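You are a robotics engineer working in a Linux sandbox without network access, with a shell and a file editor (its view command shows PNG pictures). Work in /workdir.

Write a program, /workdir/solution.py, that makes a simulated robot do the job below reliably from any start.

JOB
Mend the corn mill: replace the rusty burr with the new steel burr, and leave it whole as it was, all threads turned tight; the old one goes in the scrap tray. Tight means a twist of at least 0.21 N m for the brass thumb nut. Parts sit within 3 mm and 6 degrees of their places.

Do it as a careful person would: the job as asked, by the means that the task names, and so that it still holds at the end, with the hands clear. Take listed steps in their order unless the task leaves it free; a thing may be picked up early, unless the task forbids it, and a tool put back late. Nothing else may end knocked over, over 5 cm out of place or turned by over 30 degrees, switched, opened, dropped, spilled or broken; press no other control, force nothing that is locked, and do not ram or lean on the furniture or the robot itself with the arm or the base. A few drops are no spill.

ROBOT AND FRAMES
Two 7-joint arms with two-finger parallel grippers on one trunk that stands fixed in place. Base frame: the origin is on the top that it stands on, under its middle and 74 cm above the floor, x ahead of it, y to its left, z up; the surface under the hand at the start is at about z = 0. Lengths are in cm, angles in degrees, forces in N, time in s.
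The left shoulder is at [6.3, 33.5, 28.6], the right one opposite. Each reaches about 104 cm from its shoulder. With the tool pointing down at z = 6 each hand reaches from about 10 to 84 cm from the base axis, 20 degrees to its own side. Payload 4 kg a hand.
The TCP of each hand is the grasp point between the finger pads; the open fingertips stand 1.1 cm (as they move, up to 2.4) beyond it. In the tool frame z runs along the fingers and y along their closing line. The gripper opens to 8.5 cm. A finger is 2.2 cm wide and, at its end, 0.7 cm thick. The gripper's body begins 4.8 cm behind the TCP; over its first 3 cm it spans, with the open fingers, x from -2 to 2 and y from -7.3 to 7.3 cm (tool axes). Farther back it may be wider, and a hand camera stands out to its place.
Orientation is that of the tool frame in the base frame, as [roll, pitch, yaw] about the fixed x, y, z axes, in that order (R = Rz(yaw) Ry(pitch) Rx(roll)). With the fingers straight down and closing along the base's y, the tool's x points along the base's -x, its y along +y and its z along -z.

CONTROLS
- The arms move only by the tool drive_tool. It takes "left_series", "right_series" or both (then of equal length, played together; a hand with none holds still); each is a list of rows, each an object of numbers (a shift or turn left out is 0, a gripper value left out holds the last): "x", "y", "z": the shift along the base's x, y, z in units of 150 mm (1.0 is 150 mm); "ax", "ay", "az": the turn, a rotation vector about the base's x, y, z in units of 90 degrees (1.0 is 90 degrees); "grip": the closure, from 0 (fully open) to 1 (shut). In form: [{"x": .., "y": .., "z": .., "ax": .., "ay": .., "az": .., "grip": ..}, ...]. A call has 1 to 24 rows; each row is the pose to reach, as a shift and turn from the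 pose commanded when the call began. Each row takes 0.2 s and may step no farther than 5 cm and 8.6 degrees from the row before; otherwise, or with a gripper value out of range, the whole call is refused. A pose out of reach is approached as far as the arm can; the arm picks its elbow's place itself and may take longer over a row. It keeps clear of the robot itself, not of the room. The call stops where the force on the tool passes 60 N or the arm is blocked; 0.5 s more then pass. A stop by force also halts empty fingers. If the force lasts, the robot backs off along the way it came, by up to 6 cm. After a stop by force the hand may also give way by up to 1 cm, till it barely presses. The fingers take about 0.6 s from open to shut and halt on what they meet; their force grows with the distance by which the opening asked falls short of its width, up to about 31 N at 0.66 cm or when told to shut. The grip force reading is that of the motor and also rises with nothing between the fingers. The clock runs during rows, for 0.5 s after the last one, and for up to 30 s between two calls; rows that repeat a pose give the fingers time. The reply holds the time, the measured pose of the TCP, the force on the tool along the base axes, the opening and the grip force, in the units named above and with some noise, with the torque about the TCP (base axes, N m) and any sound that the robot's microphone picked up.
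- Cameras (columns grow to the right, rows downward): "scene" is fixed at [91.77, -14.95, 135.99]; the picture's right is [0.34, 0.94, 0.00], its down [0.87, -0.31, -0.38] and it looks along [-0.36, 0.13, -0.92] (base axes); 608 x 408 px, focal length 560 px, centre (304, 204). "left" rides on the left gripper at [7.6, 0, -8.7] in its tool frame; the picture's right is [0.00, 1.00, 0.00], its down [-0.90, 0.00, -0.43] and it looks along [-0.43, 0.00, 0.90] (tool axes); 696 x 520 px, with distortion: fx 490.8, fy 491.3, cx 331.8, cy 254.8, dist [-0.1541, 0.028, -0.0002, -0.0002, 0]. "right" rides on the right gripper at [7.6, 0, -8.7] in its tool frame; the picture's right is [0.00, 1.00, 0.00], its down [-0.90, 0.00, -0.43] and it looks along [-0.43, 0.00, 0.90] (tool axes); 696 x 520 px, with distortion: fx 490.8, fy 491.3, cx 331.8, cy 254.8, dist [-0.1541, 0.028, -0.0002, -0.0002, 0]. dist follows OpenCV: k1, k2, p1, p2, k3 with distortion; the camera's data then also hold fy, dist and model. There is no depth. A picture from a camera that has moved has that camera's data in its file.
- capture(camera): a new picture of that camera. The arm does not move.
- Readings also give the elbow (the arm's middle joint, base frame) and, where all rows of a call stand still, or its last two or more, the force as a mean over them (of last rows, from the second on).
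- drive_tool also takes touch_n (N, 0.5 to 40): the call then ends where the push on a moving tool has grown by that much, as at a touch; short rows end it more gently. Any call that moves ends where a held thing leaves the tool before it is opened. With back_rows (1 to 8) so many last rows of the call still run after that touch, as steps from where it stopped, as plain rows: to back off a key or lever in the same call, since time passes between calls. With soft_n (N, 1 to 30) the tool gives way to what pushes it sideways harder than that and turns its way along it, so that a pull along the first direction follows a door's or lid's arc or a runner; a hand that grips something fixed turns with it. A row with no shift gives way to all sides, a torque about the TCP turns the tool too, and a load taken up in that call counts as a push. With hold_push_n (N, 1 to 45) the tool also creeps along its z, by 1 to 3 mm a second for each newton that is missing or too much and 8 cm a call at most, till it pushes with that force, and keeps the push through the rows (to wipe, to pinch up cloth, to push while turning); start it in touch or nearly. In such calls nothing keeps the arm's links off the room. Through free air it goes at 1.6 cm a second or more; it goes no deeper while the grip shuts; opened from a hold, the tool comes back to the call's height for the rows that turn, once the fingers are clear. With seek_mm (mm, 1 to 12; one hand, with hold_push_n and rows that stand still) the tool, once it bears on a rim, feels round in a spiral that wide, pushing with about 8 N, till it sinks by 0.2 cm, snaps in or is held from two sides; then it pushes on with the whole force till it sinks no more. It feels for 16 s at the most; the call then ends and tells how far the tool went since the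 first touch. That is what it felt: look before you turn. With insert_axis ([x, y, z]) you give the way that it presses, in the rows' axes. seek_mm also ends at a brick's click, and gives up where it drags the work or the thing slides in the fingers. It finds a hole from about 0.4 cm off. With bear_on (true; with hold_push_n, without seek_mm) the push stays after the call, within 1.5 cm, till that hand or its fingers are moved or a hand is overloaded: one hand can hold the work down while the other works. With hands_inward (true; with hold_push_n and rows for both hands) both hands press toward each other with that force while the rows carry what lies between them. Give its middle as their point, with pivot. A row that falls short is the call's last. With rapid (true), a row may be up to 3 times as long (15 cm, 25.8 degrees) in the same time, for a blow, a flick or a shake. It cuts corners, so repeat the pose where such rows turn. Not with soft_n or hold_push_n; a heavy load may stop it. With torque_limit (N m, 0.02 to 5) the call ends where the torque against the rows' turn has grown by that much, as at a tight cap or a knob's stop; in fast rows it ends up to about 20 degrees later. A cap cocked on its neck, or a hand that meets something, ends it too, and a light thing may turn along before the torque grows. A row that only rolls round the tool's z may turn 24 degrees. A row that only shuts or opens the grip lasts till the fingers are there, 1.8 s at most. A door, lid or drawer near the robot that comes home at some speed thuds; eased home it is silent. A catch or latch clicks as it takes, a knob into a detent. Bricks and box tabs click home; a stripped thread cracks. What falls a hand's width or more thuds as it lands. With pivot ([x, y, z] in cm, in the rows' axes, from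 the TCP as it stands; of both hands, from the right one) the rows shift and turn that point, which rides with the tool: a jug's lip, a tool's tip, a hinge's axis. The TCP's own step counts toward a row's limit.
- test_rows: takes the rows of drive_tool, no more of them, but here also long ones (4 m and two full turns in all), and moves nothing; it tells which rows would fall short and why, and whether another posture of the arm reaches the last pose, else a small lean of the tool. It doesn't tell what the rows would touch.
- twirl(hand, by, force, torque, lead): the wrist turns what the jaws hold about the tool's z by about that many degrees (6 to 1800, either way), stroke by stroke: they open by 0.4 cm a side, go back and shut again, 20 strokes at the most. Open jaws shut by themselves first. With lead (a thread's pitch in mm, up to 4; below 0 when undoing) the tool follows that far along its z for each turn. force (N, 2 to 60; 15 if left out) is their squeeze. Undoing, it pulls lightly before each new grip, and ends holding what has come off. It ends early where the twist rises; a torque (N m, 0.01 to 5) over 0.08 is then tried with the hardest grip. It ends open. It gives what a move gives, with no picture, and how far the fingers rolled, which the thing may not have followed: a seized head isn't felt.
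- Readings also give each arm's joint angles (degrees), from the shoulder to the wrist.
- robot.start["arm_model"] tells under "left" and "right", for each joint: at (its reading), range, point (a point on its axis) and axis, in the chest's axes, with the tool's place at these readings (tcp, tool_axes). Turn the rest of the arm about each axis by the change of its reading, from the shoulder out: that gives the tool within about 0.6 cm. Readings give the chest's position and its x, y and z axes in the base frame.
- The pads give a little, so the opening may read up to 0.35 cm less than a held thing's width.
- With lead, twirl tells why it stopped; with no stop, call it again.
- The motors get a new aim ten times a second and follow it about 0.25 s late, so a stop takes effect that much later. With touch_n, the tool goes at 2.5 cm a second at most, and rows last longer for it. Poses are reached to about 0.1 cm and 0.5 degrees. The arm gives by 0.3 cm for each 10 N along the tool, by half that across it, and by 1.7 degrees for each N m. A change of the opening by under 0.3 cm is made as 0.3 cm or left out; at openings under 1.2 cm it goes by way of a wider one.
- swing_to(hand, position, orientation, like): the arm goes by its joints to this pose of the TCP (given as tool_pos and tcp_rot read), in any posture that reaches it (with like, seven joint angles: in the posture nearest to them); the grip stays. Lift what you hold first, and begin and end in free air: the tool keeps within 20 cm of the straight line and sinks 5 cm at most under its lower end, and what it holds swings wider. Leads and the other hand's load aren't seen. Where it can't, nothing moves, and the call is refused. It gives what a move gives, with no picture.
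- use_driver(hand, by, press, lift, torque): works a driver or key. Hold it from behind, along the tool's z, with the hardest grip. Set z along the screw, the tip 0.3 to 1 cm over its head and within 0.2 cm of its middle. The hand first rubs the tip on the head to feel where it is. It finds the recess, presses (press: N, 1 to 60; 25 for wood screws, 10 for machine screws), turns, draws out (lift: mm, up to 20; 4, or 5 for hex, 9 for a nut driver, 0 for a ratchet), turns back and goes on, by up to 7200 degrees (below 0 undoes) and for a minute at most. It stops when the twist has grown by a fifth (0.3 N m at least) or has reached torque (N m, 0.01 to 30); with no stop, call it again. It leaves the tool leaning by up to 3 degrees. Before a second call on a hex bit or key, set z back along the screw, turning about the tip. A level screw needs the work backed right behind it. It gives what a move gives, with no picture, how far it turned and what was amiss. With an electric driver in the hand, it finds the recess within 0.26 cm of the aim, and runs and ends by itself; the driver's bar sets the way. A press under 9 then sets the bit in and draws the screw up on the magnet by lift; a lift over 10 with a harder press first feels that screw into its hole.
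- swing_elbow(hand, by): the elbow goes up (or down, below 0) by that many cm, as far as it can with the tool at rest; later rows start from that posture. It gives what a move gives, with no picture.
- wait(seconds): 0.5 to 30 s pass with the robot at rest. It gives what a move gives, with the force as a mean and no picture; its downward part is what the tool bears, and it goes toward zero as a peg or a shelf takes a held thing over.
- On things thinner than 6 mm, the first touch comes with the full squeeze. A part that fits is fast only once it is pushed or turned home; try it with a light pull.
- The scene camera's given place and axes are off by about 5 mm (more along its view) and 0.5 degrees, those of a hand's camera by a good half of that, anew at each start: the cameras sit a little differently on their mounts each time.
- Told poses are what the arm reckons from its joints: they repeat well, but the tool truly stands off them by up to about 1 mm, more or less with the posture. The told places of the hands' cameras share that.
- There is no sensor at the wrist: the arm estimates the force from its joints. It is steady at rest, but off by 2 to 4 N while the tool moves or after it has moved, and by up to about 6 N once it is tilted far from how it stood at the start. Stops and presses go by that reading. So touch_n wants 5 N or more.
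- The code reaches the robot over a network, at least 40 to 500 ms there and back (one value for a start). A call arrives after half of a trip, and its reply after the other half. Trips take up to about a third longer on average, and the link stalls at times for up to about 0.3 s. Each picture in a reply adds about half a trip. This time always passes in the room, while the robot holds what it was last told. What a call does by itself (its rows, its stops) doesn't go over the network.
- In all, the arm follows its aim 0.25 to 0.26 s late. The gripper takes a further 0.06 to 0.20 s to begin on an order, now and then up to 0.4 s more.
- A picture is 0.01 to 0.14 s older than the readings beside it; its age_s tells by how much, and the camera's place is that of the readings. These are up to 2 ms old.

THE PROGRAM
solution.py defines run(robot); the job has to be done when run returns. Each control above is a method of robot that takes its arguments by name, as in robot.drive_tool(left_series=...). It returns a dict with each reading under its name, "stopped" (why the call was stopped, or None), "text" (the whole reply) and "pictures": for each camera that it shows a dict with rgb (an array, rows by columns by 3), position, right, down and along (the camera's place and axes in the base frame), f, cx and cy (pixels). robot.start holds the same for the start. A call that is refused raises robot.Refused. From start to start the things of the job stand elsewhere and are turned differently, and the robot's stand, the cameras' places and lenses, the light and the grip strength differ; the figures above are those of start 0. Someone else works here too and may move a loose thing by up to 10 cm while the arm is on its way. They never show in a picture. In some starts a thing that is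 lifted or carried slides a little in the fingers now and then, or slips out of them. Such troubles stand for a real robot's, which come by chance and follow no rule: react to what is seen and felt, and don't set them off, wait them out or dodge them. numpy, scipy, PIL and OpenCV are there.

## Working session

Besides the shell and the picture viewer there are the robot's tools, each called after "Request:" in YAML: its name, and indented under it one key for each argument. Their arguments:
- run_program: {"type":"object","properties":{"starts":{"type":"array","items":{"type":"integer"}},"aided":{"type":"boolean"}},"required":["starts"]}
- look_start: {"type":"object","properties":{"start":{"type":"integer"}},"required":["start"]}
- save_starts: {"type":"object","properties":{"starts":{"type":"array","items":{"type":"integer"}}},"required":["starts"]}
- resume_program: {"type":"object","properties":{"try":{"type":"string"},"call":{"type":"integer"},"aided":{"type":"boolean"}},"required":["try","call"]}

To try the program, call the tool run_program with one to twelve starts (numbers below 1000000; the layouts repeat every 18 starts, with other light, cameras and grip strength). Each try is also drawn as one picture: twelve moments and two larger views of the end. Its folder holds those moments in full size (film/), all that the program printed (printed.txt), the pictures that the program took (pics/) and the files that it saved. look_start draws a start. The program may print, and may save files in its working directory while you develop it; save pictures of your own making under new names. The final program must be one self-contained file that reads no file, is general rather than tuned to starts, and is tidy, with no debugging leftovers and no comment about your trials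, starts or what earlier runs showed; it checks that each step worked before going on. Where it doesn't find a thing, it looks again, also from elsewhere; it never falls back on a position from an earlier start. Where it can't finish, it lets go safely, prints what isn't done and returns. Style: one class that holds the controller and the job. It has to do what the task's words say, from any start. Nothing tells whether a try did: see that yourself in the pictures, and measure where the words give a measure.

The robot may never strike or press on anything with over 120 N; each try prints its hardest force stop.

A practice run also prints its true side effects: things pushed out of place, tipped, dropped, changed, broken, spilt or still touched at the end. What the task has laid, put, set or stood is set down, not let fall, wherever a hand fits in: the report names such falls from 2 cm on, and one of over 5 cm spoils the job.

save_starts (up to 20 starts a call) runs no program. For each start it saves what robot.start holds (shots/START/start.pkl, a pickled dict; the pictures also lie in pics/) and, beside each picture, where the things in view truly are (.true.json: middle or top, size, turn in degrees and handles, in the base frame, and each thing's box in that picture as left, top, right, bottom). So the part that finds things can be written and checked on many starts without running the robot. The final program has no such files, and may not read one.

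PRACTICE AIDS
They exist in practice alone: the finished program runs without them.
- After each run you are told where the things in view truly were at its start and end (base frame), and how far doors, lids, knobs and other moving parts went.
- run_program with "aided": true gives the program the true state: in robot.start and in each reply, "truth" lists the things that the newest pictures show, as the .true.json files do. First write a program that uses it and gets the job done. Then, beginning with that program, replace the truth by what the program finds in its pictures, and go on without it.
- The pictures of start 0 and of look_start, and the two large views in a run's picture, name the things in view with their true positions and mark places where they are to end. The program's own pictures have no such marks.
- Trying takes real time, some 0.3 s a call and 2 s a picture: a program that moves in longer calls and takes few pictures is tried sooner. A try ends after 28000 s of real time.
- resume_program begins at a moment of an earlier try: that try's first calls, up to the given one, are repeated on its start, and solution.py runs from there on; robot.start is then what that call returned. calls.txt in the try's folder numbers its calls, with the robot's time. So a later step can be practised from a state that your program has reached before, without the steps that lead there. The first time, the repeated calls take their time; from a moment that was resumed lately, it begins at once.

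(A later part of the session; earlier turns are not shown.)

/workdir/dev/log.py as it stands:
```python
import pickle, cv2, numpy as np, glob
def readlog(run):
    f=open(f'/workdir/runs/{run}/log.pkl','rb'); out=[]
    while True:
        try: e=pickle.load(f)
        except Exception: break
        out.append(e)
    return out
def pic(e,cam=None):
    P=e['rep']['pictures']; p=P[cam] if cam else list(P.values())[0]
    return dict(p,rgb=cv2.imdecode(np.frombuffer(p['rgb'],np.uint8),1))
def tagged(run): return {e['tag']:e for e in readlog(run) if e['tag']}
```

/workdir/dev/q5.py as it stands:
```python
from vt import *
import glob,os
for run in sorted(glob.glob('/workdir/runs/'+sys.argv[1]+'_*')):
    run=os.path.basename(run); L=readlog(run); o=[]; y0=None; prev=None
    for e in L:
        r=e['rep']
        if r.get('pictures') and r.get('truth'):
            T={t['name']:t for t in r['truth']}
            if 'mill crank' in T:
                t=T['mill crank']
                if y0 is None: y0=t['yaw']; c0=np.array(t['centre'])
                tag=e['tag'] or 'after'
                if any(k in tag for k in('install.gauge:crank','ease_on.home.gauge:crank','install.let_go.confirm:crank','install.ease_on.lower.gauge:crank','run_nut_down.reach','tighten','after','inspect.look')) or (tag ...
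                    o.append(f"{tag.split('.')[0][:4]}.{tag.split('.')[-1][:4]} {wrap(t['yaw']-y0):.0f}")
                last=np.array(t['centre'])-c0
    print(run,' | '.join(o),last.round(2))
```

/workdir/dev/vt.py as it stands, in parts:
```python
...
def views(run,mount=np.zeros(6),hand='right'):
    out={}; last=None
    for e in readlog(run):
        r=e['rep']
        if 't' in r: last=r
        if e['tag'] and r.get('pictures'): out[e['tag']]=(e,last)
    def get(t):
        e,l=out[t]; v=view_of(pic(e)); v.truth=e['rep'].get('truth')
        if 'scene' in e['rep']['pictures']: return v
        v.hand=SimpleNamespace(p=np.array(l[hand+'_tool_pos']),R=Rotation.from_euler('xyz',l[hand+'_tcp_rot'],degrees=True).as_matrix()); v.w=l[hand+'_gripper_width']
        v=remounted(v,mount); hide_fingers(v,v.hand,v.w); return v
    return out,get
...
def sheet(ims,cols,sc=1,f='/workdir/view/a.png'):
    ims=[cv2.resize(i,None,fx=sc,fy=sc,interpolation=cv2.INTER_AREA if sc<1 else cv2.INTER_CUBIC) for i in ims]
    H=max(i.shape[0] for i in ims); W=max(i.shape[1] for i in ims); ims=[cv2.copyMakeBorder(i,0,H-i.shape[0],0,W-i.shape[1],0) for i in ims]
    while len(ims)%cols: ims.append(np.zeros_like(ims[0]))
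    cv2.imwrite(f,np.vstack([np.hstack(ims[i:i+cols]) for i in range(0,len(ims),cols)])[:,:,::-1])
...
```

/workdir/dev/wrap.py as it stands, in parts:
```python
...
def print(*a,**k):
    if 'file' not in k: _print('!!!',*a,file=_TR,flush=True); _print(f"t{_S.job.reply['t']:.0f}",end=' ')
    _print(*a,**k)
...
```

Request:
run_program:
  starts: [18,19,20,21,22,23,26,28,29,31,33,34]
  aided: true

```text
start 18: the program ran to its end; ended at 444 s after 267 calls; force stops 0; side effects: none; picture: runs/011_start18/film.png
truly, at the start (base frame, cm): steel burr middle [43.7, 14.8, 1.1], turned 132.0 degrees; mill hopper middle [42.4, -2.8, 10.0], turned 45.0 degrees; mill crank middle [45.9, 0.6, 16.7], turned 45.0 degrees; brass thumb nut middle [42.4, -2.8, 16.5], turned 45.0 degrees; rusty burr middle [42.4, -2.8, 7.3], turned 45.0 degrees; scrap top [62.2, 19.3, 0.4], turned 50.0 degrees; leaflet middle [21.2, 18.6, 13.3], turned 36.0 degrees
truly, at the end (base frame, cm): steel burr middle [42.4, -2.8, 7.3], turned 105.0 degrees; mill hopper middle [42.5, -2.9, 10.0], turned 44.0 degrees; mill crank middle [46.0, 0.5, 16.7], turned 43.0 degrees; brass thumb nut middle [42.4, -2.8, 16.5], turned -89.0 degrees; rusty burr middle [62.1, 19.3, 1.5], turned 100.0 degrees; scrap top [62.1, 19.3, 0.4], turned 50.0 degrees; leaflet middle [21.2, 18.6, 13.3], turned 36.0 degrees
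t444 The mill is mended.
t444 cpu 24

start 19: the program ran to its end; ended at 508 s after 280 calls; force stops 0; side effects: none; picture: runs/011_start19/film.png
truly, at the start (base frame, cm): steel burr middle [50.7, -37.2, 1.1], turned 46.0 degrees; mill hopper middle [43.0, -27.0, 10.0], turned 0.0 degrees; mill crank middle [47.9, -27.0, 16.7], turned 0.0 degrees; brass thumb nut middle [43.0, -27.0, 16.5], turned 0.0 degrees; rusty burr middle [43.0, -27.0, 7.3], turned 0.0 degrees; scrap top [69.5, -23.3, 0.4], turned -31.0 degrees; leaflet middle [46.1, 15.1, 13.3], turned 12.0 degrees
truly, at the end (base frame, cm): steel burr middle [43.0, -27.0, 7.3], turned 0.0 degrees; mill hopper middle [43.0, -27.0, 10.0], turned 0.0 degrees; mill crank middle [47.9, -27.1, 16.7], turned -1.0 degrees; brass thumb nut middle [43.0, -27.0, 16.5], turned 76.0 degrees; rusty burr middle [69.4, -23.4, 1.5], turned 0.0 degrees; scrap top [69.5, -23.3, 0.4], turned -31.0 degrees
t192 Trouble: the hopper has slipped out of the fingers
t507 The mill is mended.
t507 cpu 27

start 20: the program ran to its end; ended at 482 s after 287 calls; force stops 0; side effects: none; picture: runs/011_start20/film.png
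truly, at the start (base frame, cm): steel burr middle [40.7, 13.4, 1.1], turned -77.0 degrees; mill hopper middle [49.5, 4.3, 10.0], turned 45.0 degrees; mill crank middle [53.0, 7.7, 16.7], turned 45.0 degrees; brass thumb nut middle [49.5, 4.3, 16.5], turned 45.0 degrees; rusty burr middle [49.5, 4.3, 7.3], turned 45.0 degrees; scrap top [68.2, 19.9, 0.4], turned 69.0 degrees; leaflet middle [21.5, 17.8, 13.3], turned 41.0 degrees
truly, at the end (base frame, cm): steel burr middle [49.5, 4.3, 7.3], turned -75.0 degrees; mill hopper middle [49.6, 4.3, 10.0], turned 46.0 degrees; mill crank middle [53.0, 7.6, 16.7], turned 43.0 degrees; brass thumb nut middle [49.5, 4.3, 16.5], turned -89.0 degrees; rusty burr middle [68.2, 19.7, 1.5], turned 0.0 degrees; scrap top [68.2, 19.9, 0.4], turned 69.0 degrees; leaflet middle [21.5, 17.8, 13.3], turned 41.0 degrees
t482 The mill is mended.
t482 cpu 26

start 21: the program ran to its end; ended at 453 s after 268 calls; force stops 0; side effects: none; picture: runs/011_start21/film.png
truly, at the start (base frame, cm): steel burr middle [55.3, 2.9, 1.1], turned -92.0 degrees; mill hopper middle [42.4, -2.8, 10.0], turned 45.0 degrees; mill crank middle [45.9, 0.7, 16.7], turned 45.0 degrees; brass thumb nut middle [42.4, -2.8, 16.5], turned 45.0 degrees; rusty burr middle [42.4, -2.8, 7.3], turned 45.0 degrees; scrap top [67.4, 15.9, 0.4], turned 83.0 degrees; leaflet middle [25.2, 15.7, 13.3], turned 50.0 degrees; scrap tray middle [67.4, 15.9, 1.3], turned 83.0 degrees
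truly, at the end (base frame, cm): steel burr middle [42.4, -2.8, 7.3], turned -75.0 degrees; mill hopper middle [42.4, -2.8, 10.0], turned 45.0 degrees; mill crank middle [46.0, 0.5, 16.7], turned 42.0 degrees; brass thumb nut middle [42.4, -2.8, 16.5], turned 49.0 degrees; rusty burr middle [67.1, 15.8, 1.5], turned -20.0 degrees; scrap top [67.4, 15.9, 0.4], turned 83.0 degrees; leaflet middle [25.2, 15.7, 13.3], turned 50.0 degrees
t453 The mill is mended.
t453 cpu 24

start 22: the program ran to its end; ended at 153 s after 78 calls; force stops 0; side effects: none; picture: runs/011_start22/film.png
truly, at the start (base frame, cm): steel burr middle [62.4, -12.4, 1.1], turned -3.0 degrees; mill hopper middle [53.0, -27.0, 10.0], turned 0.0 degrees; mill crank middle [57.9, -27.0, 16.7], turned 0.0 degrees; brass thumb nut middle [53.0, -27.0, 16.5], turned 0.0 degrees; rusty burr middle [53.0, -27.0, 7.3], turned 0.0 degrees; scrap top [77.7, -30.2, 0.4], turned 0.0 degrees; leaflet middle [54.1, 15.4, 13.3], turned 12.0 degrees
truly, at the end (base frame, cm): 
t128 Trouble: the nut has slipped out of the fingers
t147 Trouble: the arm finds no way there
t148 Trouble: the arm finds no way there
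t149 Trouble: the arm finds no way there
t150 Trouble: the arm finds no way there
t151 Trouble: the arm finds no way there
t152 Trouble: the arm finds no way there
t152 Trouble: the arm finds no way there
t152 Not done: take the nut off, take the crank off, take the hopper off, put the rusty burr in the tray, fit the steel burr, fit the hopper, fit the crank, screw the nut on, tighten the nut, check the work.
t152 cpu 6

start 23: the program ran to its end; ended at 494 s after 310 calls; force stops 0; side effects: none; picture: runs/011_start23/film.png
truly, at the start (base frame, cm): steel burr middle [53.5, -35.9, 1.1], turned -42.0 degrees; mill hopper middle [43.0, -27.0, 10.0], turned 0.0 degrees; mill crank middle [47.9, -27.0, 16.7], turned 0.0 degrees; brass thumb nut middle [43.0, -27.0, 16.5], turned 0.0 degrees; rusty burr middle [43.0, -27.0, 7.3], turned 0.0 degrees; scrap top [72.1, -18.8, 0.4], turned -19.0 degrees; leaflet middle [53.5, 5.4, 13.3], turned -12.0 degrees
truly, at the end (base frame, cm): steel burr middle [43.0, -27.0, 7.3], turned 0.0 degrees; mill hopper middle [43.0, -27.0, 10.0], turned 0.0 degrees; mill crank middle [47.9, -27.2, 16.7], turned -3.0 degrees; brass thumb nut middle [43.0, -27.0, 16.5], turned -175.0 degrees; rusty burr middle [72.1, -18.9, 1.5], turned -10.0 degrees; scrap top [72.1, -18.8, 0.4], turned -19.0 degrees; leaflet middle [53.5, 5.4, 13.3], turned -12.0 degrees
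t221 Trouble: the steel burr has slipped out of the fingers
t313 Trouble: the nut has slipped out of the fingers
t329 Trouble: the nut has slipped out of the fingers
t494 The mill is mended.
t494 cpu 28

start 26: the program ran to its end; ended at 520 s after 265 calls; force stops 0; side effects: none; picture: runs/011_start26/film.png
truly, at the start (base frame, cm): steel burr middle [54.2, -12.4, 1.1], turned -76.0 degrees; mill hopper middle [53.0, -27.0, 10.0], turned 0.0 degrees; mill crank middle [57.9, -27.0, 16.7], turned 0.0 degrees; brass thumb nut middle [53.0, -27.0, 16.5], turned 0.0 degrees; rusty burr middle [53.0, -27.0, 7.3], turned 0.0 degrees; scrap top [79.0, -22.0, 0.4], turned 10.0 degrees; leaflet middle [55.1, 6.2, 13.3], turned -6.0 degrees
truly, at the end (base frame, cm): steel burr middle [53.0, -27.0, 7.3], turned -120.0 degrees; mill hopper middle [53.1, -27.0, 10.0], turned 0.0 degrees; mill crank middle [57.9, -27.1, 16.7], turned -1.0 degrees; brass thumb nut middle [53.0, -27.0, 16.5], turned 53.0 degrees; rusty burr middle [78.9, -22.0, 1.5], turned -10.0 degrees; scrap top [79.0, -22.1, 0.4], turned 10.0 degrees; leaflet middle [55.1, 6.2, 13.3], turned -6.0 degrees
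t520 The mill is mended.
t520 cpu 24

start 28: the program ran to its end; ended at 281 s after 200 calls; force stops 0; side effects: none; picture: runs/011_start28/film.png
truly, at the start (base frame, cm): steel burr middle [26.2, -12.5, 1.1], turned -32.0 degrees; mill hopper middle [17.0, -17.0, 10.0], turned 90.0 degrees; mill crank middle [17.0, -12.1, 16.7], turned 90.0 degrees; brass thumb nut middle [17.0, -17.0, 16.5], turned 90.0 degrees; rusty burr middle [17.0, -17.0, 7.3], turned 90.0 degrees; scrap top [14.6, 9.8, 0.4], turned -79.0 degrees
truly, at the end (base frame, cm): steel burr middle [17.0, -17.0, 7.3], turned -90.0 degrees; mill hopper middle [-2.9, -23.8, 3.8], turned 45.0 degrees; mill crank middle [28.0, 0.9, 2.7], turned 90.0 degrees; brass thumb nut middle [28.0, -26.1, 0.9], turned -63.0 degrees; rusty burr middle [14.6, 9.7, 1.5], turned 40.0 degrees; scrap top [14.6, 9.8, 0.4], turned -79.0 degrees
t211 Trouble: the steel burr has slipped out of the fingers
t229 Trouble: the steel burr has slipped out of the fingers
t263 Trouble: the hopper has moved
t273 Trouble: the arm finds no way there
t275 Trouble: the arm finds no way there
t276 Trouble: the arm finds no way there
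t277 Trouble: the arm finds no way there
t278 Trouble: the arm finds no way there
t279 Trouble: the arm finds no way there
t280 Trouble: the arm finds no way there
t280 Not done: fit the hopper, fit the crank, screw the nut on, tighten the nut, check the work.
t280 cpu 19

start 29: the program ran to its end; ended at 474 s after 271 calls; force stops 0; side effects: none; picture: runs/011_start29/film.png
truly, at the start (base frame, cm): steel burr middle [48.0, -36.3, 1.1], turned 92.0 degrees; mill hopper middle [43.0, -27.0, 10.0], turned 0.0 degrees; mill crank middle [47.9, -27.0, 16.7], turned 0.0 degrees; brass thumb nut middle [43.0, -27.0, 16.5], turned 0.0 degrees; rusty burr middle [43.0, -27.0, 7.3], turned 0.0 degrees; scrap top [70.1, -22.5, 0.4], turned 34.0 degrees; leaflet middle [49.8, 13.7, 13.3], turned 18.0 degrees
truly, at the end (base frame, cm): steel burr middle [43.0, -27.0, 7.3], turned 60.0 degrees; mill hopper middle [43.1, -27.0, 10.0], turned 0.0 degrees; mill crank middle [47.9, -27.2, 16.7], turned -2.0 degrees; brass thumb nut middle [43.0, -27.0, 16.5], turned 64.0 degrees; rusty burr middle [70.3, -22.4, 1.5], turned 0.0 degrees; scrap top [70.1, -22.5, 0.4], turned 34.0 degrees; scrap tray middle [70.1, -22.5, 1.3], turned 34.0 degrees
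t474 The mill is mended.
t474 cpu 24

start 31: the program ran to its end; ended at 483 s after 403 calls; force stops 0; side effects: none; picture: runs/011_start31/film.png
truly, at the start (base frame, cm): steel burr middle [21.0, -2.7, 1.1], turned 166.0 degrees; mill hopper middle [17.0, -17.0, 10.0], turned 90.0 degrees; mill crank middle [17.0, -12.1, 16.7], turned 90.0 degrees; brass thumb nut middle [17.0, -17.0, 16.5], turned 90.0 degrees; rusty burr middle [17.0, -17.0, 7.3], turned 90.0 degrees
truly, at the end (base frame, cm): steel burr middle [17.0, -17.0, 7.3], turned -150.0 degrees; mill hopper middle [-5.3, -12.3, 5.0], turned 7.0 degrees; mill crank middle [28.0, -5.1, 2.7], turned 90.0 degrees; brass thumb nut middle [28.0, -26.2, 0.9], turned -63.0 degrees; rusty burr middle [16.1, 15.8, 1.5], turned -91.0 degrees; scrap top [16.3, 15.7, 0.4], turned 77.0 degrees; leaflet middle [-17.0, -30.6, 13.3], turned 104.0 degrees; scrap tray middle [16.3, 15.7, 1.3], turned 77.0 degrees
t169 Trouble: the hopper has slipped out of the fingers
t256 Trouble: the hopper has slipped out of the fingers
t291 Trouble: the hopper is nowhere to be seen
t329 Trouble: the hopper is nowhere to be seen
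t364 Trouble: the hopper is nowhere to be seen
t377 Trouble: the hopper is not where it was
t410 Trouble: the hopper is nowhere to be seen
t445 Trouble: the hopper is nowhere to be seen
t480 Trouble: the hopper is nowhere to be seen
t483 Not done: fit the hopper, fit the crank, screw the nut on, tighten the nut, check the work.
t483 cpu 66

start 33: the program ran to its end; ended at 512 s after 267 calls; force stops 0; side effects: none; picture: runs/011_start33/film.png
truly, at the start (base frame, cm): steel burr middle [58.4, -11.1, 1.1], turned 154.0 degrees; mill hopper middle [53.0, -27.0, 10.0], turned 0.0 degrees; mill crank middle [57.9, -27.0, 16.7], turned 0.0 degrees; brass thumb nut middle [53.0, -27.0, 16.5], turned 0.0 degrees; rusty burr middle [53.0, -27.0, 7.3], turned 0.0 degrees; scrap top [78.3, -21.5, 0.4], turned -19.0 degrees; leaflet middle [61.4, 10.9, 13.3], turned 7.0 degrees
truly, at the end (base frame, cm): steel burr middle [53.0, -27.0, 7.3], turned 120.0 degrees; mill hopper middle [53.0, -26.9, 10.0], turned 0.0 degrees; mill crank middle [57.9, -27.2, 16.7], turned -2.0 degrees; brass thumb nut middle [53.0, -27.0, 16.5], turned -164.0 degrees; rusty burr middle [78.2, -21.5, 1.5], turned 30.0 degrees; scrap top [78.3, -21.5, 0.4], turned -19.0 degrees; leaflet middle [61.4, 10.9, 13.3], turned 7.0 degrees
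t511 The mill is mended.
t511 cpu 25

start 34: the program ran to its end; ended at 546 s after 289 calls; force stops 0; side effects: none; picture: runs/011_start34/film.png
truly, at the start (base frame, cm): steel burr middle [24.5, 6.1, 1.1], turned 136.0 degrees; mill hopper middle [17.0, -7.0, 10.0], turned 90.0 degrees; mill crank middle [17.0, -2.1, 16.7], turned 90.0 degrees; brass thumb nut middle [17.0, -7.0, 16.5], turned 90.0 degrees; rusty burr middle [17.0, -7.0, 7.3], turned 90.0 degrees; scrap top [13.1, 18.6, 0.4], turned 91.0 degrees
truly, at the end (base frame, cm): steel burr middle [17.0, -7.0, 7.3], turned 150.0 degrees; mill hopper middle [17.0, -7.1, 10.0], turned 89.0 degrees; mill crank middle [17.2, -2.1, 16.7], turned 88.0 degrees; brass thumb nut middle [17.0, -7.0, 16.5], turned -96.0 degrees; rusty burr middle [13.0, 18.4, 1.5], turned 50.0 degrees; scrap top [13.1, 18.6, 0.4], turned 91.0 degrees; scrap tray middle [13.1, 18.6, 1.3], turned 91.0 degrees
t243 Trouble: the steel burr is not where it was
t328 Trouble: the crank has slipped out of the fingers
t546 The mill is mended.
t546 cpu 28
```

```bash
cd /workdir
grep -B8 -A22 -m1 'slipped' runs/011_start22/trace.txt | cut -c1-230
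```

```text
44 t111 undo_nut.turn_nut.move  [52.95 -27.00 19.25 | 158 -0.2 -0.3] F-1 5 0 Mz-0.06 w3.01 J-33 60 -89 90 60 89 102 e50  
45 t113 undo_nut.turn_nut.jaws  [52.97 -27.03 19.25 | 158 -0.2 -0.3] F-0 1 0 Mz-0.07 w3.92 J-33 60 -89 90 60 89 102 e50  
46 t117 undo_nut.turn_nut.move  [53.02 -27.00 19.32 | -142 -0.0 0.1] F1 1 -0 Mz0.13 w3.92 J50 53 87 93 -54 86 -102 e53  
47 t118 undo_nut.turn_nut.pinch.jaws:nut  [53.00 -27.00 19.28 | -142 -0.0 -0.1] F1 2 -0 Mz0.09 w3.01 J50 53 86 93 -53 86 -102 e53  
48 t123 undo_nut.turn_nut.move  [52.98 -27.05 19.36 | 158 0.1 -0.2] F0 1 2 Mz0.07 w3.01 J-33 59 -87 89 59 88 103 e51  
49 t124 undo_nut.move  [53.01 -27.05 20.00 | 158 0.1 -0.1] F-1 1 0 Mz0.09 w3.01 J-33 58 -88 89 58 88 103 e51  
50 t125 undo_nut.lift.move  [52.97 -27.06 21.78 | 158 -0.0 -0.1] F-1 1 0 Mz-0.03 w3.01 J-33 57 -88 87 57 90 104 e52  
51 t128 lay_aside.carry.travel.move:nut  [66.45 -20.81 15.42 | 118 0.1 -0.3] F1 1 -0 Mz-0.04 w0.0 J-12 66 -72 58 60 89 76 e46 stopped in row 9 (right hand): the held thing left the tool; the commanded pose is now the measured one 
!!! Trouble: the nut has slipped out of the fingers
52 t129 recover.jaws  [66.44 -20.78 15.41 | 118 0.1 -0.2] F1 1 -0 Mz-0.03 w1.01 J-12 66 -72 58 60 89 76 e46  
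53 t130 recover.move  [66.40 -20.82 22.48 | 118 0.1 -0.3] F0 1 2 Mz0.09 w1.01 J-10 61 -72 50 57 96 81 e50  
54 t132 lay_aside.where.look_down_on.travel.move:nut  [59.02 -27.40 33.47 | 42 20.0 0.1] F-0 1 1 Mz-0.01 w1.01 J-42 40 -79 79 35 72 10 e61  
55 PIC lay_aside.where.look_down_on:nut
      fit nut [53.69 -18.75 0.00] yaw 0.0 tilt 0.0 e0.33 c1.00 NO
56 t134 lay_aside.where.look_down_on.travel.move:nut  [61.27 -36.50 30.03 | 72 35.3 0.0] F-0 0 1 Mz-0.06 w1.01 J-54 62 -91 70 36 79 54 e49  
57 PIC lay_aside.where.look_down_on:nut
      fit nut [61.42 -11.03 0.00] yaw 0.0 tilt 0.0 e0.18 c0.50 NO
58 PIC lay_aside.where.look_at_scene:nut
      fit nut [16.33 -62.73 0.00] yaw -0.2 tilt 0.0 e0.16 c0.66 NO
59 t139 lay_aside.where.look_down_on.travel.move:nut  [55.35 -8.35 30.06 | -48 34.9 0.1] F2 1 0 Mz-0.13 w1.01 J35 34 -18 72 45 84 -107 e63  
60 PIC lay_aside.where.look_down_on:nut
      fit nut [53.35 -18.70 0.00] yaw 0.0 tilt 0.0 e0.52 c1.00
61 t141 lay_aside.take.reach_for.travel.regroup.move:nut  [54.78 -12.99 40.91 | -48 34.9 0.1] F0 1 0 Mz-0.06 w1.01 J32 27 -17 64 42 93 -95 e66  
62 t147 lay_aside.take.reach_for.travel.regroup.swing_over:nut swing_to [60.94 -27.02 45.97 | 7 25.0 0.3] F2 -0 2 Mz0.11 w1.01 J9 15 5 66 -3 74 2 e69  
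!!! Trouble: the arm finds no way there
63 t148 lay_aside.take.reach_for.travel.regroup.swing_over:nut swing_to [60.96 -27.01 46.03 | 6 24.9 0.3] F2 0 2 Mz-0.01 w1.01 J9 15 5 66 -3 74 2 e69  
!!! Trouble: the arm finds no way there
64 t149 lay_aside.take.reach_for.travel.regroup.swing_over:nut swing_to [60.96 -27.01 46.01 | 6 24.9 0.3] F2 0 2 Mz-0.02 w1.01 J9 15 5 66 -3 74 2 e69  
!!! Trouble: the arm finds no way there
65 t150 lay_aside.take.reach_for.travel.regroup.swing_over:nut swing_to [60.96 -27.01 46.02 | 6 24.9 0.3] F2 1 2 Mz-0.02 w1.01 J9 15 5 66 -3 74 2 e69  
!!! Trouble: the arm finds no way there
```

```bash
cd /workdir && grep -B3 -A5 'slipped' runs/011_*/trace.txt | cut -c1-215 | sed 's/runs.011_//; s/trace.txt//' | grep -v recover
```

```text
start19/-85 PIC lay_aside.take.gauge:hopper
start19/-      fit hopper [42.90 -26.99 6.19] yaw -0.0 tilt 0.0 e0.70 c0.85 ERR -0.10 0.01 0.04 yaw -0.0 true tilt 0
start19/-86 t192 lay_aside.take.lift.move:hopper  [42.86 -26.96 22.77 | 128 0.4 -0.1] F-1 -3 0 Mz-0.1 w0.0 J-42 52 -98 104 51 87 63 e55 stopped in row 7 (right hand): the held thing left the tool; 
start19/:!!! Trouble: the hopper has slipped out of the fingers
start19/-89 t198 lay_aside.where.look_down_on.travel.move:hopper  [35.31 -33.45 34.75 | 40 20.0 -0.3] F-0 -1 1 Mz0.11 w1.01 J-100 36 -125 111 25 71 10 e63  
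start19/-90 PIC lay_aside.where.look_down_on:hopper
start19/-      fit hopper [42.92 -27.03 6.19] yaw 5.3 tilt 0.1 e0.80 c1.00 ERR -0.08 -0.03 0.04 yaw 0.3 true tilt 0
--
start22/-49 t124 undo_nut.move  [53.01 -27.05 20.00 | 158 0.1 -0.1] F-1 1 0 Mz0.09 w3.01 J-33 58 -88 89 58 88 103 e51  
start22/-50 t125 undo_nut.lift.move  [52.97 -27.06 21.78 | 158 -0.0 -0.1] F-1 1 0 Mz-0.03 w3.01 J-33 57 -88 87 57 90 104 e52  
start22/-51 t128 lay_aside.carry.travel.move:nut  [66.45 -20.81 15.42 | 118 0.1 -0.3] F1 1 -0 Mz-0.04 w0.0 J-12 66 -72 58 60 89 76 e46 stopped in row 9 (right hand): the held thing left the tool; t
start22/:!!! Trouble: the nut has slipped out of the fingers
start22/-54 t132 lay_aside.where.look_down_on.travel.move:nut  [59.02 -27.40 33.47 | 42 20.0 0.1] F-0 1 1 Mz-0.01 w1.01 J-42 40 -79 79 35 72 10 e61  
start22/-55 PIC lay_aside.where.look_down_on:nut
start22/-      fit nut [53.69 -18.75 0.00] yaw 0.0 tilt 0.0 e0.33 c1.00 NO
--
start23/-      fit steel burr [53.46 -35.94 -0.07] yaw 17.8 tilt 0.0 e0.94 c1.00 ERR -0.04 -0.04 -0.07 yaw -0.2 true tilt 0
start23/-122 t219 install.take.lift.move:steel_burr  [53.55 -36.34 6.13 | 108 32.9 -0.2] F1 0 -4 Mz0.06 w5.52 J-41 61 -41 80 8 65 116 e50  
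start23/-123 t221 install.carry.travel.move:steel_burr  [48.20 -31.94 17.93 | 99 33.1 -0.4] F1 1 -1 Mz0.03 w0.0 J-48 43 -47 95 -2 63 107 e60 stopped in row 4 (right hand): the held thing left the t
start23/:!!! Trouble: the steel burr has slipped out of the fingers
start23/-126 t226 install.seated.where.look_down_on.travel.move:steel_burr  [39.81 -36.95 34.61 | 32 20.2 0.2] F1 -1 0 Mz-0.05 w1.0 J-69 -6 -41 107 -23 69 67 e70  
start23/-127 PIC install.seated.where.look_down_on:steel_burr
start23/-      fit steel burr [50.50 -37.02 0.00] yaw 6.3 tilt 0.0 e0.99 c1.00 ERR 0.00 -0.02 0.00 yaw 0.3 true tilt 0
--
start23/-194 PIC run_nut_down.install.take.gauge:nut
start23/-      fit nut [62.02 -28.14 -0.01] yaw -59.8 tilt 0.0 e0.84 c1.00 ERR 0.02 -0.04 -0.01 yaw 0.0 true tilt 0
start23/-195 t313 run_nut_down.install.take.lift.move:nut  [61.99 -28.17 5.87 | 45 -0.3 0.0] F0 0 0 Mz-0.01 w0.0 J-3 50 -15 79 14 53 30 e56 stopped in row 2 (right hand): the held thing left the to
start23/:!!! Trouble: the nut has slipped out of the fingers
start23/-198 t317 run_nut_down.install.seated.where.look_down_on.travel.move:nut  [53.95 -33.90 28.78 | 36 20.2 0.0] F1 1 1 Mz0.0 w1.0 J-29 16 -25 96 -8 54 46 e69  
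start23/-199 PIC run_nut_down.install.seated.where.look_down_on:nut
start23/-      fit nut [62.02 -28.21 0.00] yaw 0.0 tilt 0.0 e0.81 c1.00 ERR -0.08 -0.11 0.00 yaw 0.0 true tilt 0
--
start23/-207 PIC run_nut_down.install.take.gauge:nut
start23/-      fit nut [62.18 -28.26 -0.02] yaw -0.0 tilt 0.0 e0.82 c1.00 ERR -0.02 -0.06 -0.02 yaw 0.0 true tilt 0
start23/-208 t329 run_nut_down.install.take.lift.move:nut  [62.09 -28.31 5.91 | 30 0.1 0.2] F-0 -0 -0 Mz-0.03 w0.0 J-2 50 -12 79 11 52 17 e56 stopped in row 2 (right hand): the held thing left the 
start23/:!!! Trouble: the nut has slipped out of the fingers
start23/-211 t333 run_nut_down.install.seated.where.look_down_on.travel.move:nut  [48.64 -37.85 25.26 | 36 35.1 -0.3] F1 0 2 Mz-0.02 w1.0 J-70 16 -50 117 -30 36 80 e69  
start23/-212 PIC run_nut_down.install.seated.where.look_down_on:nut
start23/-      fit nut [62.87 -28.00 0.00] yaw 0.0 tilt 0.0 e0.85 c1.00 ERR -0.03 0.00 0.00 yaw 0.0 true tilt 0
--
start28/-      fit steel burr [26.05 -12.42 -0.03] yaw 87.9 tilt 0.0 e0.95 c0.65 ERR -0.15 -0.02 -0.03 yaw -0.1 true tilt 0
start28/-124 t210 install.lay_aside.take.lift.move:steel_burr  [26.14 -12.48 5.45 | 38 -0.0 -0.2] F0 -0 -1 Mz0.02 w5.51 J95 51 49 96 -46 55 -66 e55  
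start28/-125 t211 install.lay_aside.carry.travel.move:steel_burr  [26.19 -12.49 6.34 | 38 -0.0 -0.2] F0 -1 2 Mz-0.05 w4.16 J95 50 50 96 -45 56 -67 e55 stopped in row 1 (left hand): the held thing l
start28/:!!! Trouble: the steel burr has slipped out of the fingers
start28/-127 t214 install.seated.where.look_down_on.travel.move:steel_burr  [24.15 -10.96 30.69 | -37 5.1 -0.1] F1 -0 -0 Mz-0.14 w0.0 J98 23 44 83 -15 75 -18 e67  
start28/-128 PIC install.seated.where.look_down_on:steel_burr
start28/-      fit steel burr [25.98 -12.32 0.00] yaw 21.8 tilt 0.0 e0.98 c1.00 ERR -0.12 -0.02 0.00 yaw -0.2 true tilt 0
start28/-129 t218 install.lay_aside.take.reach_for.travel.move:steel_burr  [25.96 -12.27 9.37 | 32 0.2 -0.1] F-0 0 1 Mz-0.06 w7.64 J96 47 51 95 -41 58 -64 e57  
--
start28/-      fit steel burr [21.92 -4.08 2.67] yaw 30.0 tilt 0.2 e0.96 c0.71 ERR -0.08 -0.08 -0.03 yaw -0.0 true tilt 1
start28/-140 t227 install.lay_aside.set_down.move:steel_burr  [21.92 -4.14 6.60 | 40 -0.1 0.6] F1 -1 -3 Mz-0.13 w5.51 J101 42 51 114 -46 47 -63 e59  
start28/-141 t229 install.lay_aside.set_down.lower.move:steel_burr  [22.16 -4.31 4.59 | 40 -0.2 0.1] F-1 3 2 Mz-0.02 w0.0 J99 44 48 115 -49 44 -61 e58 stopped in row 5 (left hand): the held thing l
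start28/:!!! Trouble: the steel burr has slipped out of the fingers
start28/-144 t234 install.seated.where.look_down_on.travel.move:steel_burr  [20.07 -2.75 29.28 | -37 5.0 -0.1] F0 -1 0 Mz-0.04 w1.0 J112 10 50 101 -6 68 -24 e70  
start28/-145 PIC install.seated.where.look_down_on:steel_burr
start28/-      fit steel burr [20.91 -2.95 0.00] yaw 29.9 tilt 0.0 e0.95 c1.00 ERR -0.09 -0.05 0.00 yaw -0.1 true tilt 0
--
start31/-84 PIC lay_aside.take.gauge:hopper
start31/-      fit hopper [16.97 -17.11 6.19] yaw 90.1 tilt 0.0 e0.65 c0.76 ERR -0.03 -0.11 0.04 yaw 0.1 true tilt 0
start31/-85 t169 lay_aside.take.lift.move:hopper  [16.96 -17.02 19.46 | -82 0.4 0.3] F-0 2 -6 Mz-0.15 w0.77 J93 34 25 84 -15 65 17 e64 stopped in row 6 (left hand): the held thing left the tool; th
start31/:!!! Trouble: the hopper has slipped out of the fingers
start31/-88 t172 lay_aside.where.look_down_on.travel.move:hopper  [14.90 -7.36 33.08 | -78 20.0 -0.1] F-0 1 -1 Mz0.01 w1.8 J101 0 25 106 -1 54 2 e71  
start31/-89 PIC lay_aside.where.look_down_on:hopper
start31/-      fit hopper [16.98 -17.03 6.13] yaw 86.6 tilt 0.1 e0.82 c0.96 ERR -0.02 -0.03 -0.02 yaw 0.6 true tilt 0
--
start31/-      fit hopper [-0.00 -16.17 -0.01] yaw 119.6 tilt 0.0 e0.70 c0.84 ERR -0.10 -0.07 0.04 yaw 0.6 true tilt 0
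start31/-155 t254 install.take.lift.move:hopper  [0.02 -16.06 10.82 | -173 -0.1 -0.1] F1 1 -3 Mz-0.01 w2.4 J74 44 -39 92 32 56 50 e59  
start31/-156 t256 install.carry.travel.move:hopper  [9.64 -16.65 26.41 | 170 0.2 0.1] F-2 1 -3 Mz-0.06 w0.0 J58 36 -50 77 27 79 82 e63 stopped in row 6 (left hand): the held thing left the tool; th
start31/:!!! Trouble: the hopper has slipped out of the fingers
start31/-157 t259 install.seated.where.look_down_on.travel.move:hopper  [13.99 -7.85 36.53 | -116 20.1 0.2] F-1 1 -3 Mz-0.02 w0.0 J28 6 -44 94 -10 67 47 e70  
start31/-158 PIC install.seated.where.look_down_on:hopper
start31/-      fit hopper [-14.83 4.34 0.00] yaw -29.7 tilt 0.0 e0.09 c0.50 NO ERR -9.53 16.64 -1.15 yaw -36.7 true tilt 67
start31/-    test install.seated.where.look_down_on.travel.way_over.reachable:hopper left hand would fall short: row 2, 3 (row 2: the arm would meet the robot's body; short by 7.1 cm and 32.0 degre
start31/-    test install.seated.where.look_down_on.travel.way_over.reachable:hopper left hand would fall short: row 2, 3 (row 2: the arm would meet the robot's body; short by 5.5 cm and 32.0 degre
--
start34/-168 PIC install.take.gauge:crank
start34/-      fit crank [-0.03 -13.91 -0.03] yaw -30.0 tilt 0.0 e0.81 c0.94 ERR 0.01 0.14 -0.03 yaw -0.0 true tilt 0
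start34/-169 t328 install.take.lift.move:crank  [2.39 -15.36 5.54 | 150 0.2 0.0] F0 -1 -1 Mz-0.09 w0.0 J70 49 -40 96 39 50 83 e56 stopped in row 2 (left hand): the held thing left the tool; the com
start34/:!!! Trouble: the crank has slipped out of the fingers
start34/-172 t334 install.seated.where.look_down_on.travel.move:crank  [10.19 -0.67 25.19 | -127 35.0 -0.1] F0 -3 2 Mz-0.27 w1.0 J-16 7 -72 128 -39 45 98 e70  
start34/-173 PIC install.seated.where.look_down_on:crank
start34/-      fit crank [-0.23 -13.87 0.00] yaw -29.7 tilt 0.0 e0.83 c1.00 ERR 0.01 -0.02 0.00 yaw 0.3 true tilt 0
```

```bash
cd /workdir && grep -B8 -A28 -m1 'hopper has moved' runs/011_start28/trace.txt | cut -c1-300; cat > dev/pics.py <<'E'
"""python pics.py cols scale run:n,n,n ..."""
from vt import *
ims=[]
for a in sys.argv[3:]:
    run,ns=a.split(':'); L=readlog(run)
    for n in ns.split(','):
        e=[e for e in L if e['n']==int(n) and e['rep'].get('pictures')][0]; im=pic(e)['rgb'].copy()
        cv2.putText(im,f"{run} {n}",(5,20),0,0.6,(255,255,0),2); ims.append(im)
sheet(ims,int(sys.argv[1]),float(sys.argv[2]))
E
grep PIC runs/011_start31/trace.txt | sed -n '40,62p' | cut -c1-100; cd dev; python pics.py 2 0.9 011_start22:55,57,58,60
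```

```text
164 PIC install.let_go.confirm:steel_burr
      fit steel burr [16.93 -17.06 6.12] yaw -30.1 tilt 0.2 e0.87 c1.00 ERR -0.07 -0.06 -0.08 yaw -0.1 true tilt 0
165 t262 install.take.reach_for.travel.move:hopper  [-2.26 -16.19 14.85 | -7 0.3 0.0] F1 -1 2 Mz-0.09 w4.97 J101 34 2 90 -1 56 -92 e63  
166 PIC install.take.reach_for.confirm:hopper
      fit hopper [-2.14 -16.06 0.00] yaw 44.9 tilt 0.0 e0.82 c1.00 ERR -0.04 -0.06 0.05 yaw -0.1 true tilt 0
167 t263 install.take.reach_for.move:hopper  [-2.17 -16.08 10.31 | -7 -0.0 0.1] F1 -0 2 Mz-0.03 w3.97 J100 38 1 93 -1 49 -91 e62  
168 PIC install.take.reach_for.confirm:hopper
      fit hopper [-2.97 -23.78 0.00] yaw 45.0 tilt 0.0 e0.73 c0.78 ERR -0.07 0.02 0.05 yaw -0.0 true tilt 0
!!! Trouble: the hopper has moved
169 t265 recover.move  [-2.12 -16.08 17.30 | -7 -0.0 -0.1] F0 0 0 Mz-0.07 w3.97 J100 32 1 88 -1 60 -91 e64  
170 t268 install.take.reach_for.travel.regroup.move:hopper  [2.60 -16.37 40.99 | -7 -0.0 0.0] F-2 1 2 Mz-0.06 w3.97 J95 26 2 54 -1 100 -86 e66  
171 t273 install.take.reach_for.travel.regroup.swing_over:hopper swing_to [16.84 -9.12 45.92 | -76 25.0 0.0] F-2 -2 3 Mz-0.09 w3.97 J71 -1 -4 85 -0 71 1 e71  
!!! Trouble: the arm finds no way there
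172 t275 install.take.reach_for.travel.regroup.swing_over:hopper swing_to [16.93 -9.06 46.03 | -76 25.0 0.0] F-2 -2 3 Mz-0.2 w3.97 J71 -1 -4 85 -0 71 1 e71  
!!! Trouble: the arm finds no way there
173 t276 install.take.reach_for.travel.regroup.swing_over:hopper swing_to [16.92 -9.07 46.02 | -76 25.0 0.0] F-2 -2 3 Mz-0.17 w3.97 J71 -1 -4 85 -0 71 1 e71  
!!! Trouble: the arm finds no way there
174 t277 install.take.reach_for.travel.regroup.swing_over:hopper swing_to [16.92 -9.07 46.03 | -76 25.0 0.0] F-2 -2 3 Mz-0.18 w3.97 J71 -1 -4 85 -0 71 1 e71  
!!! Trouble: the arm finds no way there
175 t278 install.take.reach_for.travel.regroup.swing_over:hopper swing_to [16.92 -9.07 46.03 | -76 25.0 0.0] F-2 -2 3 Mz-0.18 w3.97 J71 -1 -4 85 -0 71 1 e71  
!!! Trouble: the arm finds no way there
176 t279 install.take.reach_for.travel.regroup.swing_over:hopper swing_to [16.92 -9.07 46.03 | -76 25.0 0.0] F-2 -2 3 Mz-0.18 w3.97 J71 -1 -4 85 -0 71 1 e71  
!!! Trouble: the arm finds no way there
177 t280 install.take.reach_for.travel.regroup.swing_over:hopper swing_to [16.92 -9.07 46.03 | -76 25.0 0.0] F-2 -2 3 Mz-0.18 w3.97 J71 -1 -4 85 -0 71 1 e71  
!!! Trouble: the arm finds no way there
!!! Not done: fit the hopper, fit the crank, screw the nut on, tighten the nut, check the work.
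!!! cpu 19
143 PIC install.ease_on.lower.gauge:steel_burr
146 PIC install.let_go.confirm:steel_burr
148 PIC install.take.reach_for.confirm:hopper
150 PIC install.take.reach_for.confirm:hopper
154 PIC install.take.gauge:hopper
158 PIC install.seated.where.look_down_on:hopper
160 PIC install.seated.where.look_down_on:hopper
161 PIC install.seated.where.look_at_scene:hopper
164 PIC install.seated.where.look_down_on:hopper
165 PIC install.seated.where.look_at_scene:hopper
167 PIC install.seated.where.look_down_on:hopper
169 PIC install.seated.where.look_down_on:hopper
173 PIC install.seated.where.look_down_on:hopper
175 PIC install.seated.where.look_down_on:hopper
179 PIC install.seated.where.look_down_on:hopper
181 PIC install.seated.where.look_down_on:hopper
182 PIC install.seated.where.look_at_scene:hopper
185 PIC install.seated.where.look_down_on:hopper
186 PIC install.seated.where.look_at_scene:hopper
188 PIC install.seated.where.look_down_on:hopper
190 PIC install.seated.where.look_down_on:hopper
194 PIC install.seated.where.look_down_on:hopper
196 PIC install.seated.where.look_down_on:hopper
```

View /workdir/view/a.png

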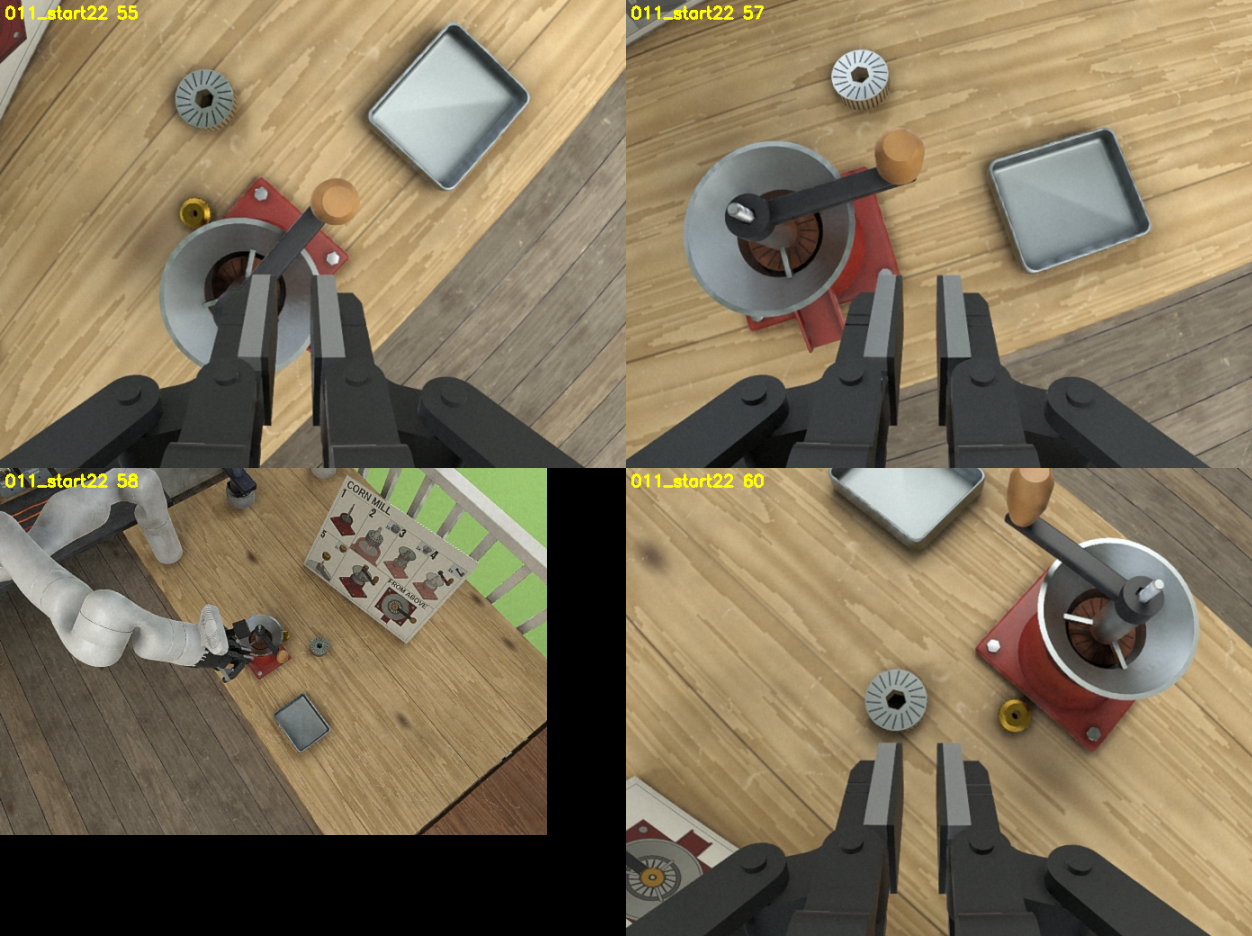

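```bash
cd /workdir/dev && cat > q8.py <<'E'
from vt import *
L=readlog('011_start22'); ims=[]
for e in L:
    if e['rep'].get('pictures') and e['n']>=55: print(e['n'],e['rep'].get('truth'))
def crop(run,n,x,y,r):
    e=[e for e in readlog(run) if e['n']==n and e['rep'].get('pictures')][0]; im=pic(e)['rgb']
    return cv2.resize(im[max(y-r,0):y+r,max(x-r,0):x+r],(520,520),interpolation=cv2.INTER_CUBIC)
ims=[crop('011_start22',55,218,238,45),crop('011_start22',60,432,275,45)]
L=readlog('011_start31')
for n in (158,160,161,164):
    e=[e for e in L if e['n']==n and e['rep'].get('pictures')][0]; ims.append(pic(e)['rgb'])
    print(n,[t for t in e['rep']['truth'] if 'hopper' in t['name']])
sheet(ims,2,0.9)
E
python q8.py
```

```text
55 []
57 []
58 []
60 []
158 [{'name': 'mill hopper', 'centre': [-5.3, -12.3, 5.0], 'size': [12.4, 12.4, 7.6], 'yaw': 7.0, 'tilt': 67, 'foot_top_z': [-4.6, 14.5]}]
160 [{'name': 'mill hopper', 'centre': [-5.3, -12.3, 5.0], 'size': [12.4, 12.4, 7.6], 'yaw': 7.0, 'tilt': 67, 'foot_top_z': [-4.6, 14.5]}]
161 [{'name': 'mill hopper', 'centre': [-5.3, -12.3, 5.0], 'size': [12.4, 12.4, 7.6], 'yaw': 7.0, 'tilt': 67, 'foot_top_z': [-4.6, 14.5]}]
164 [{'name': 'mill hopper', 'centre': [-5.3, -12.3, 5.0], 'size': [12.4, 12.4, 7.6], 'yaw': 7.0, 'tilt': 67, 'foot_top_z': [-4.6, 14.5]}]
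```

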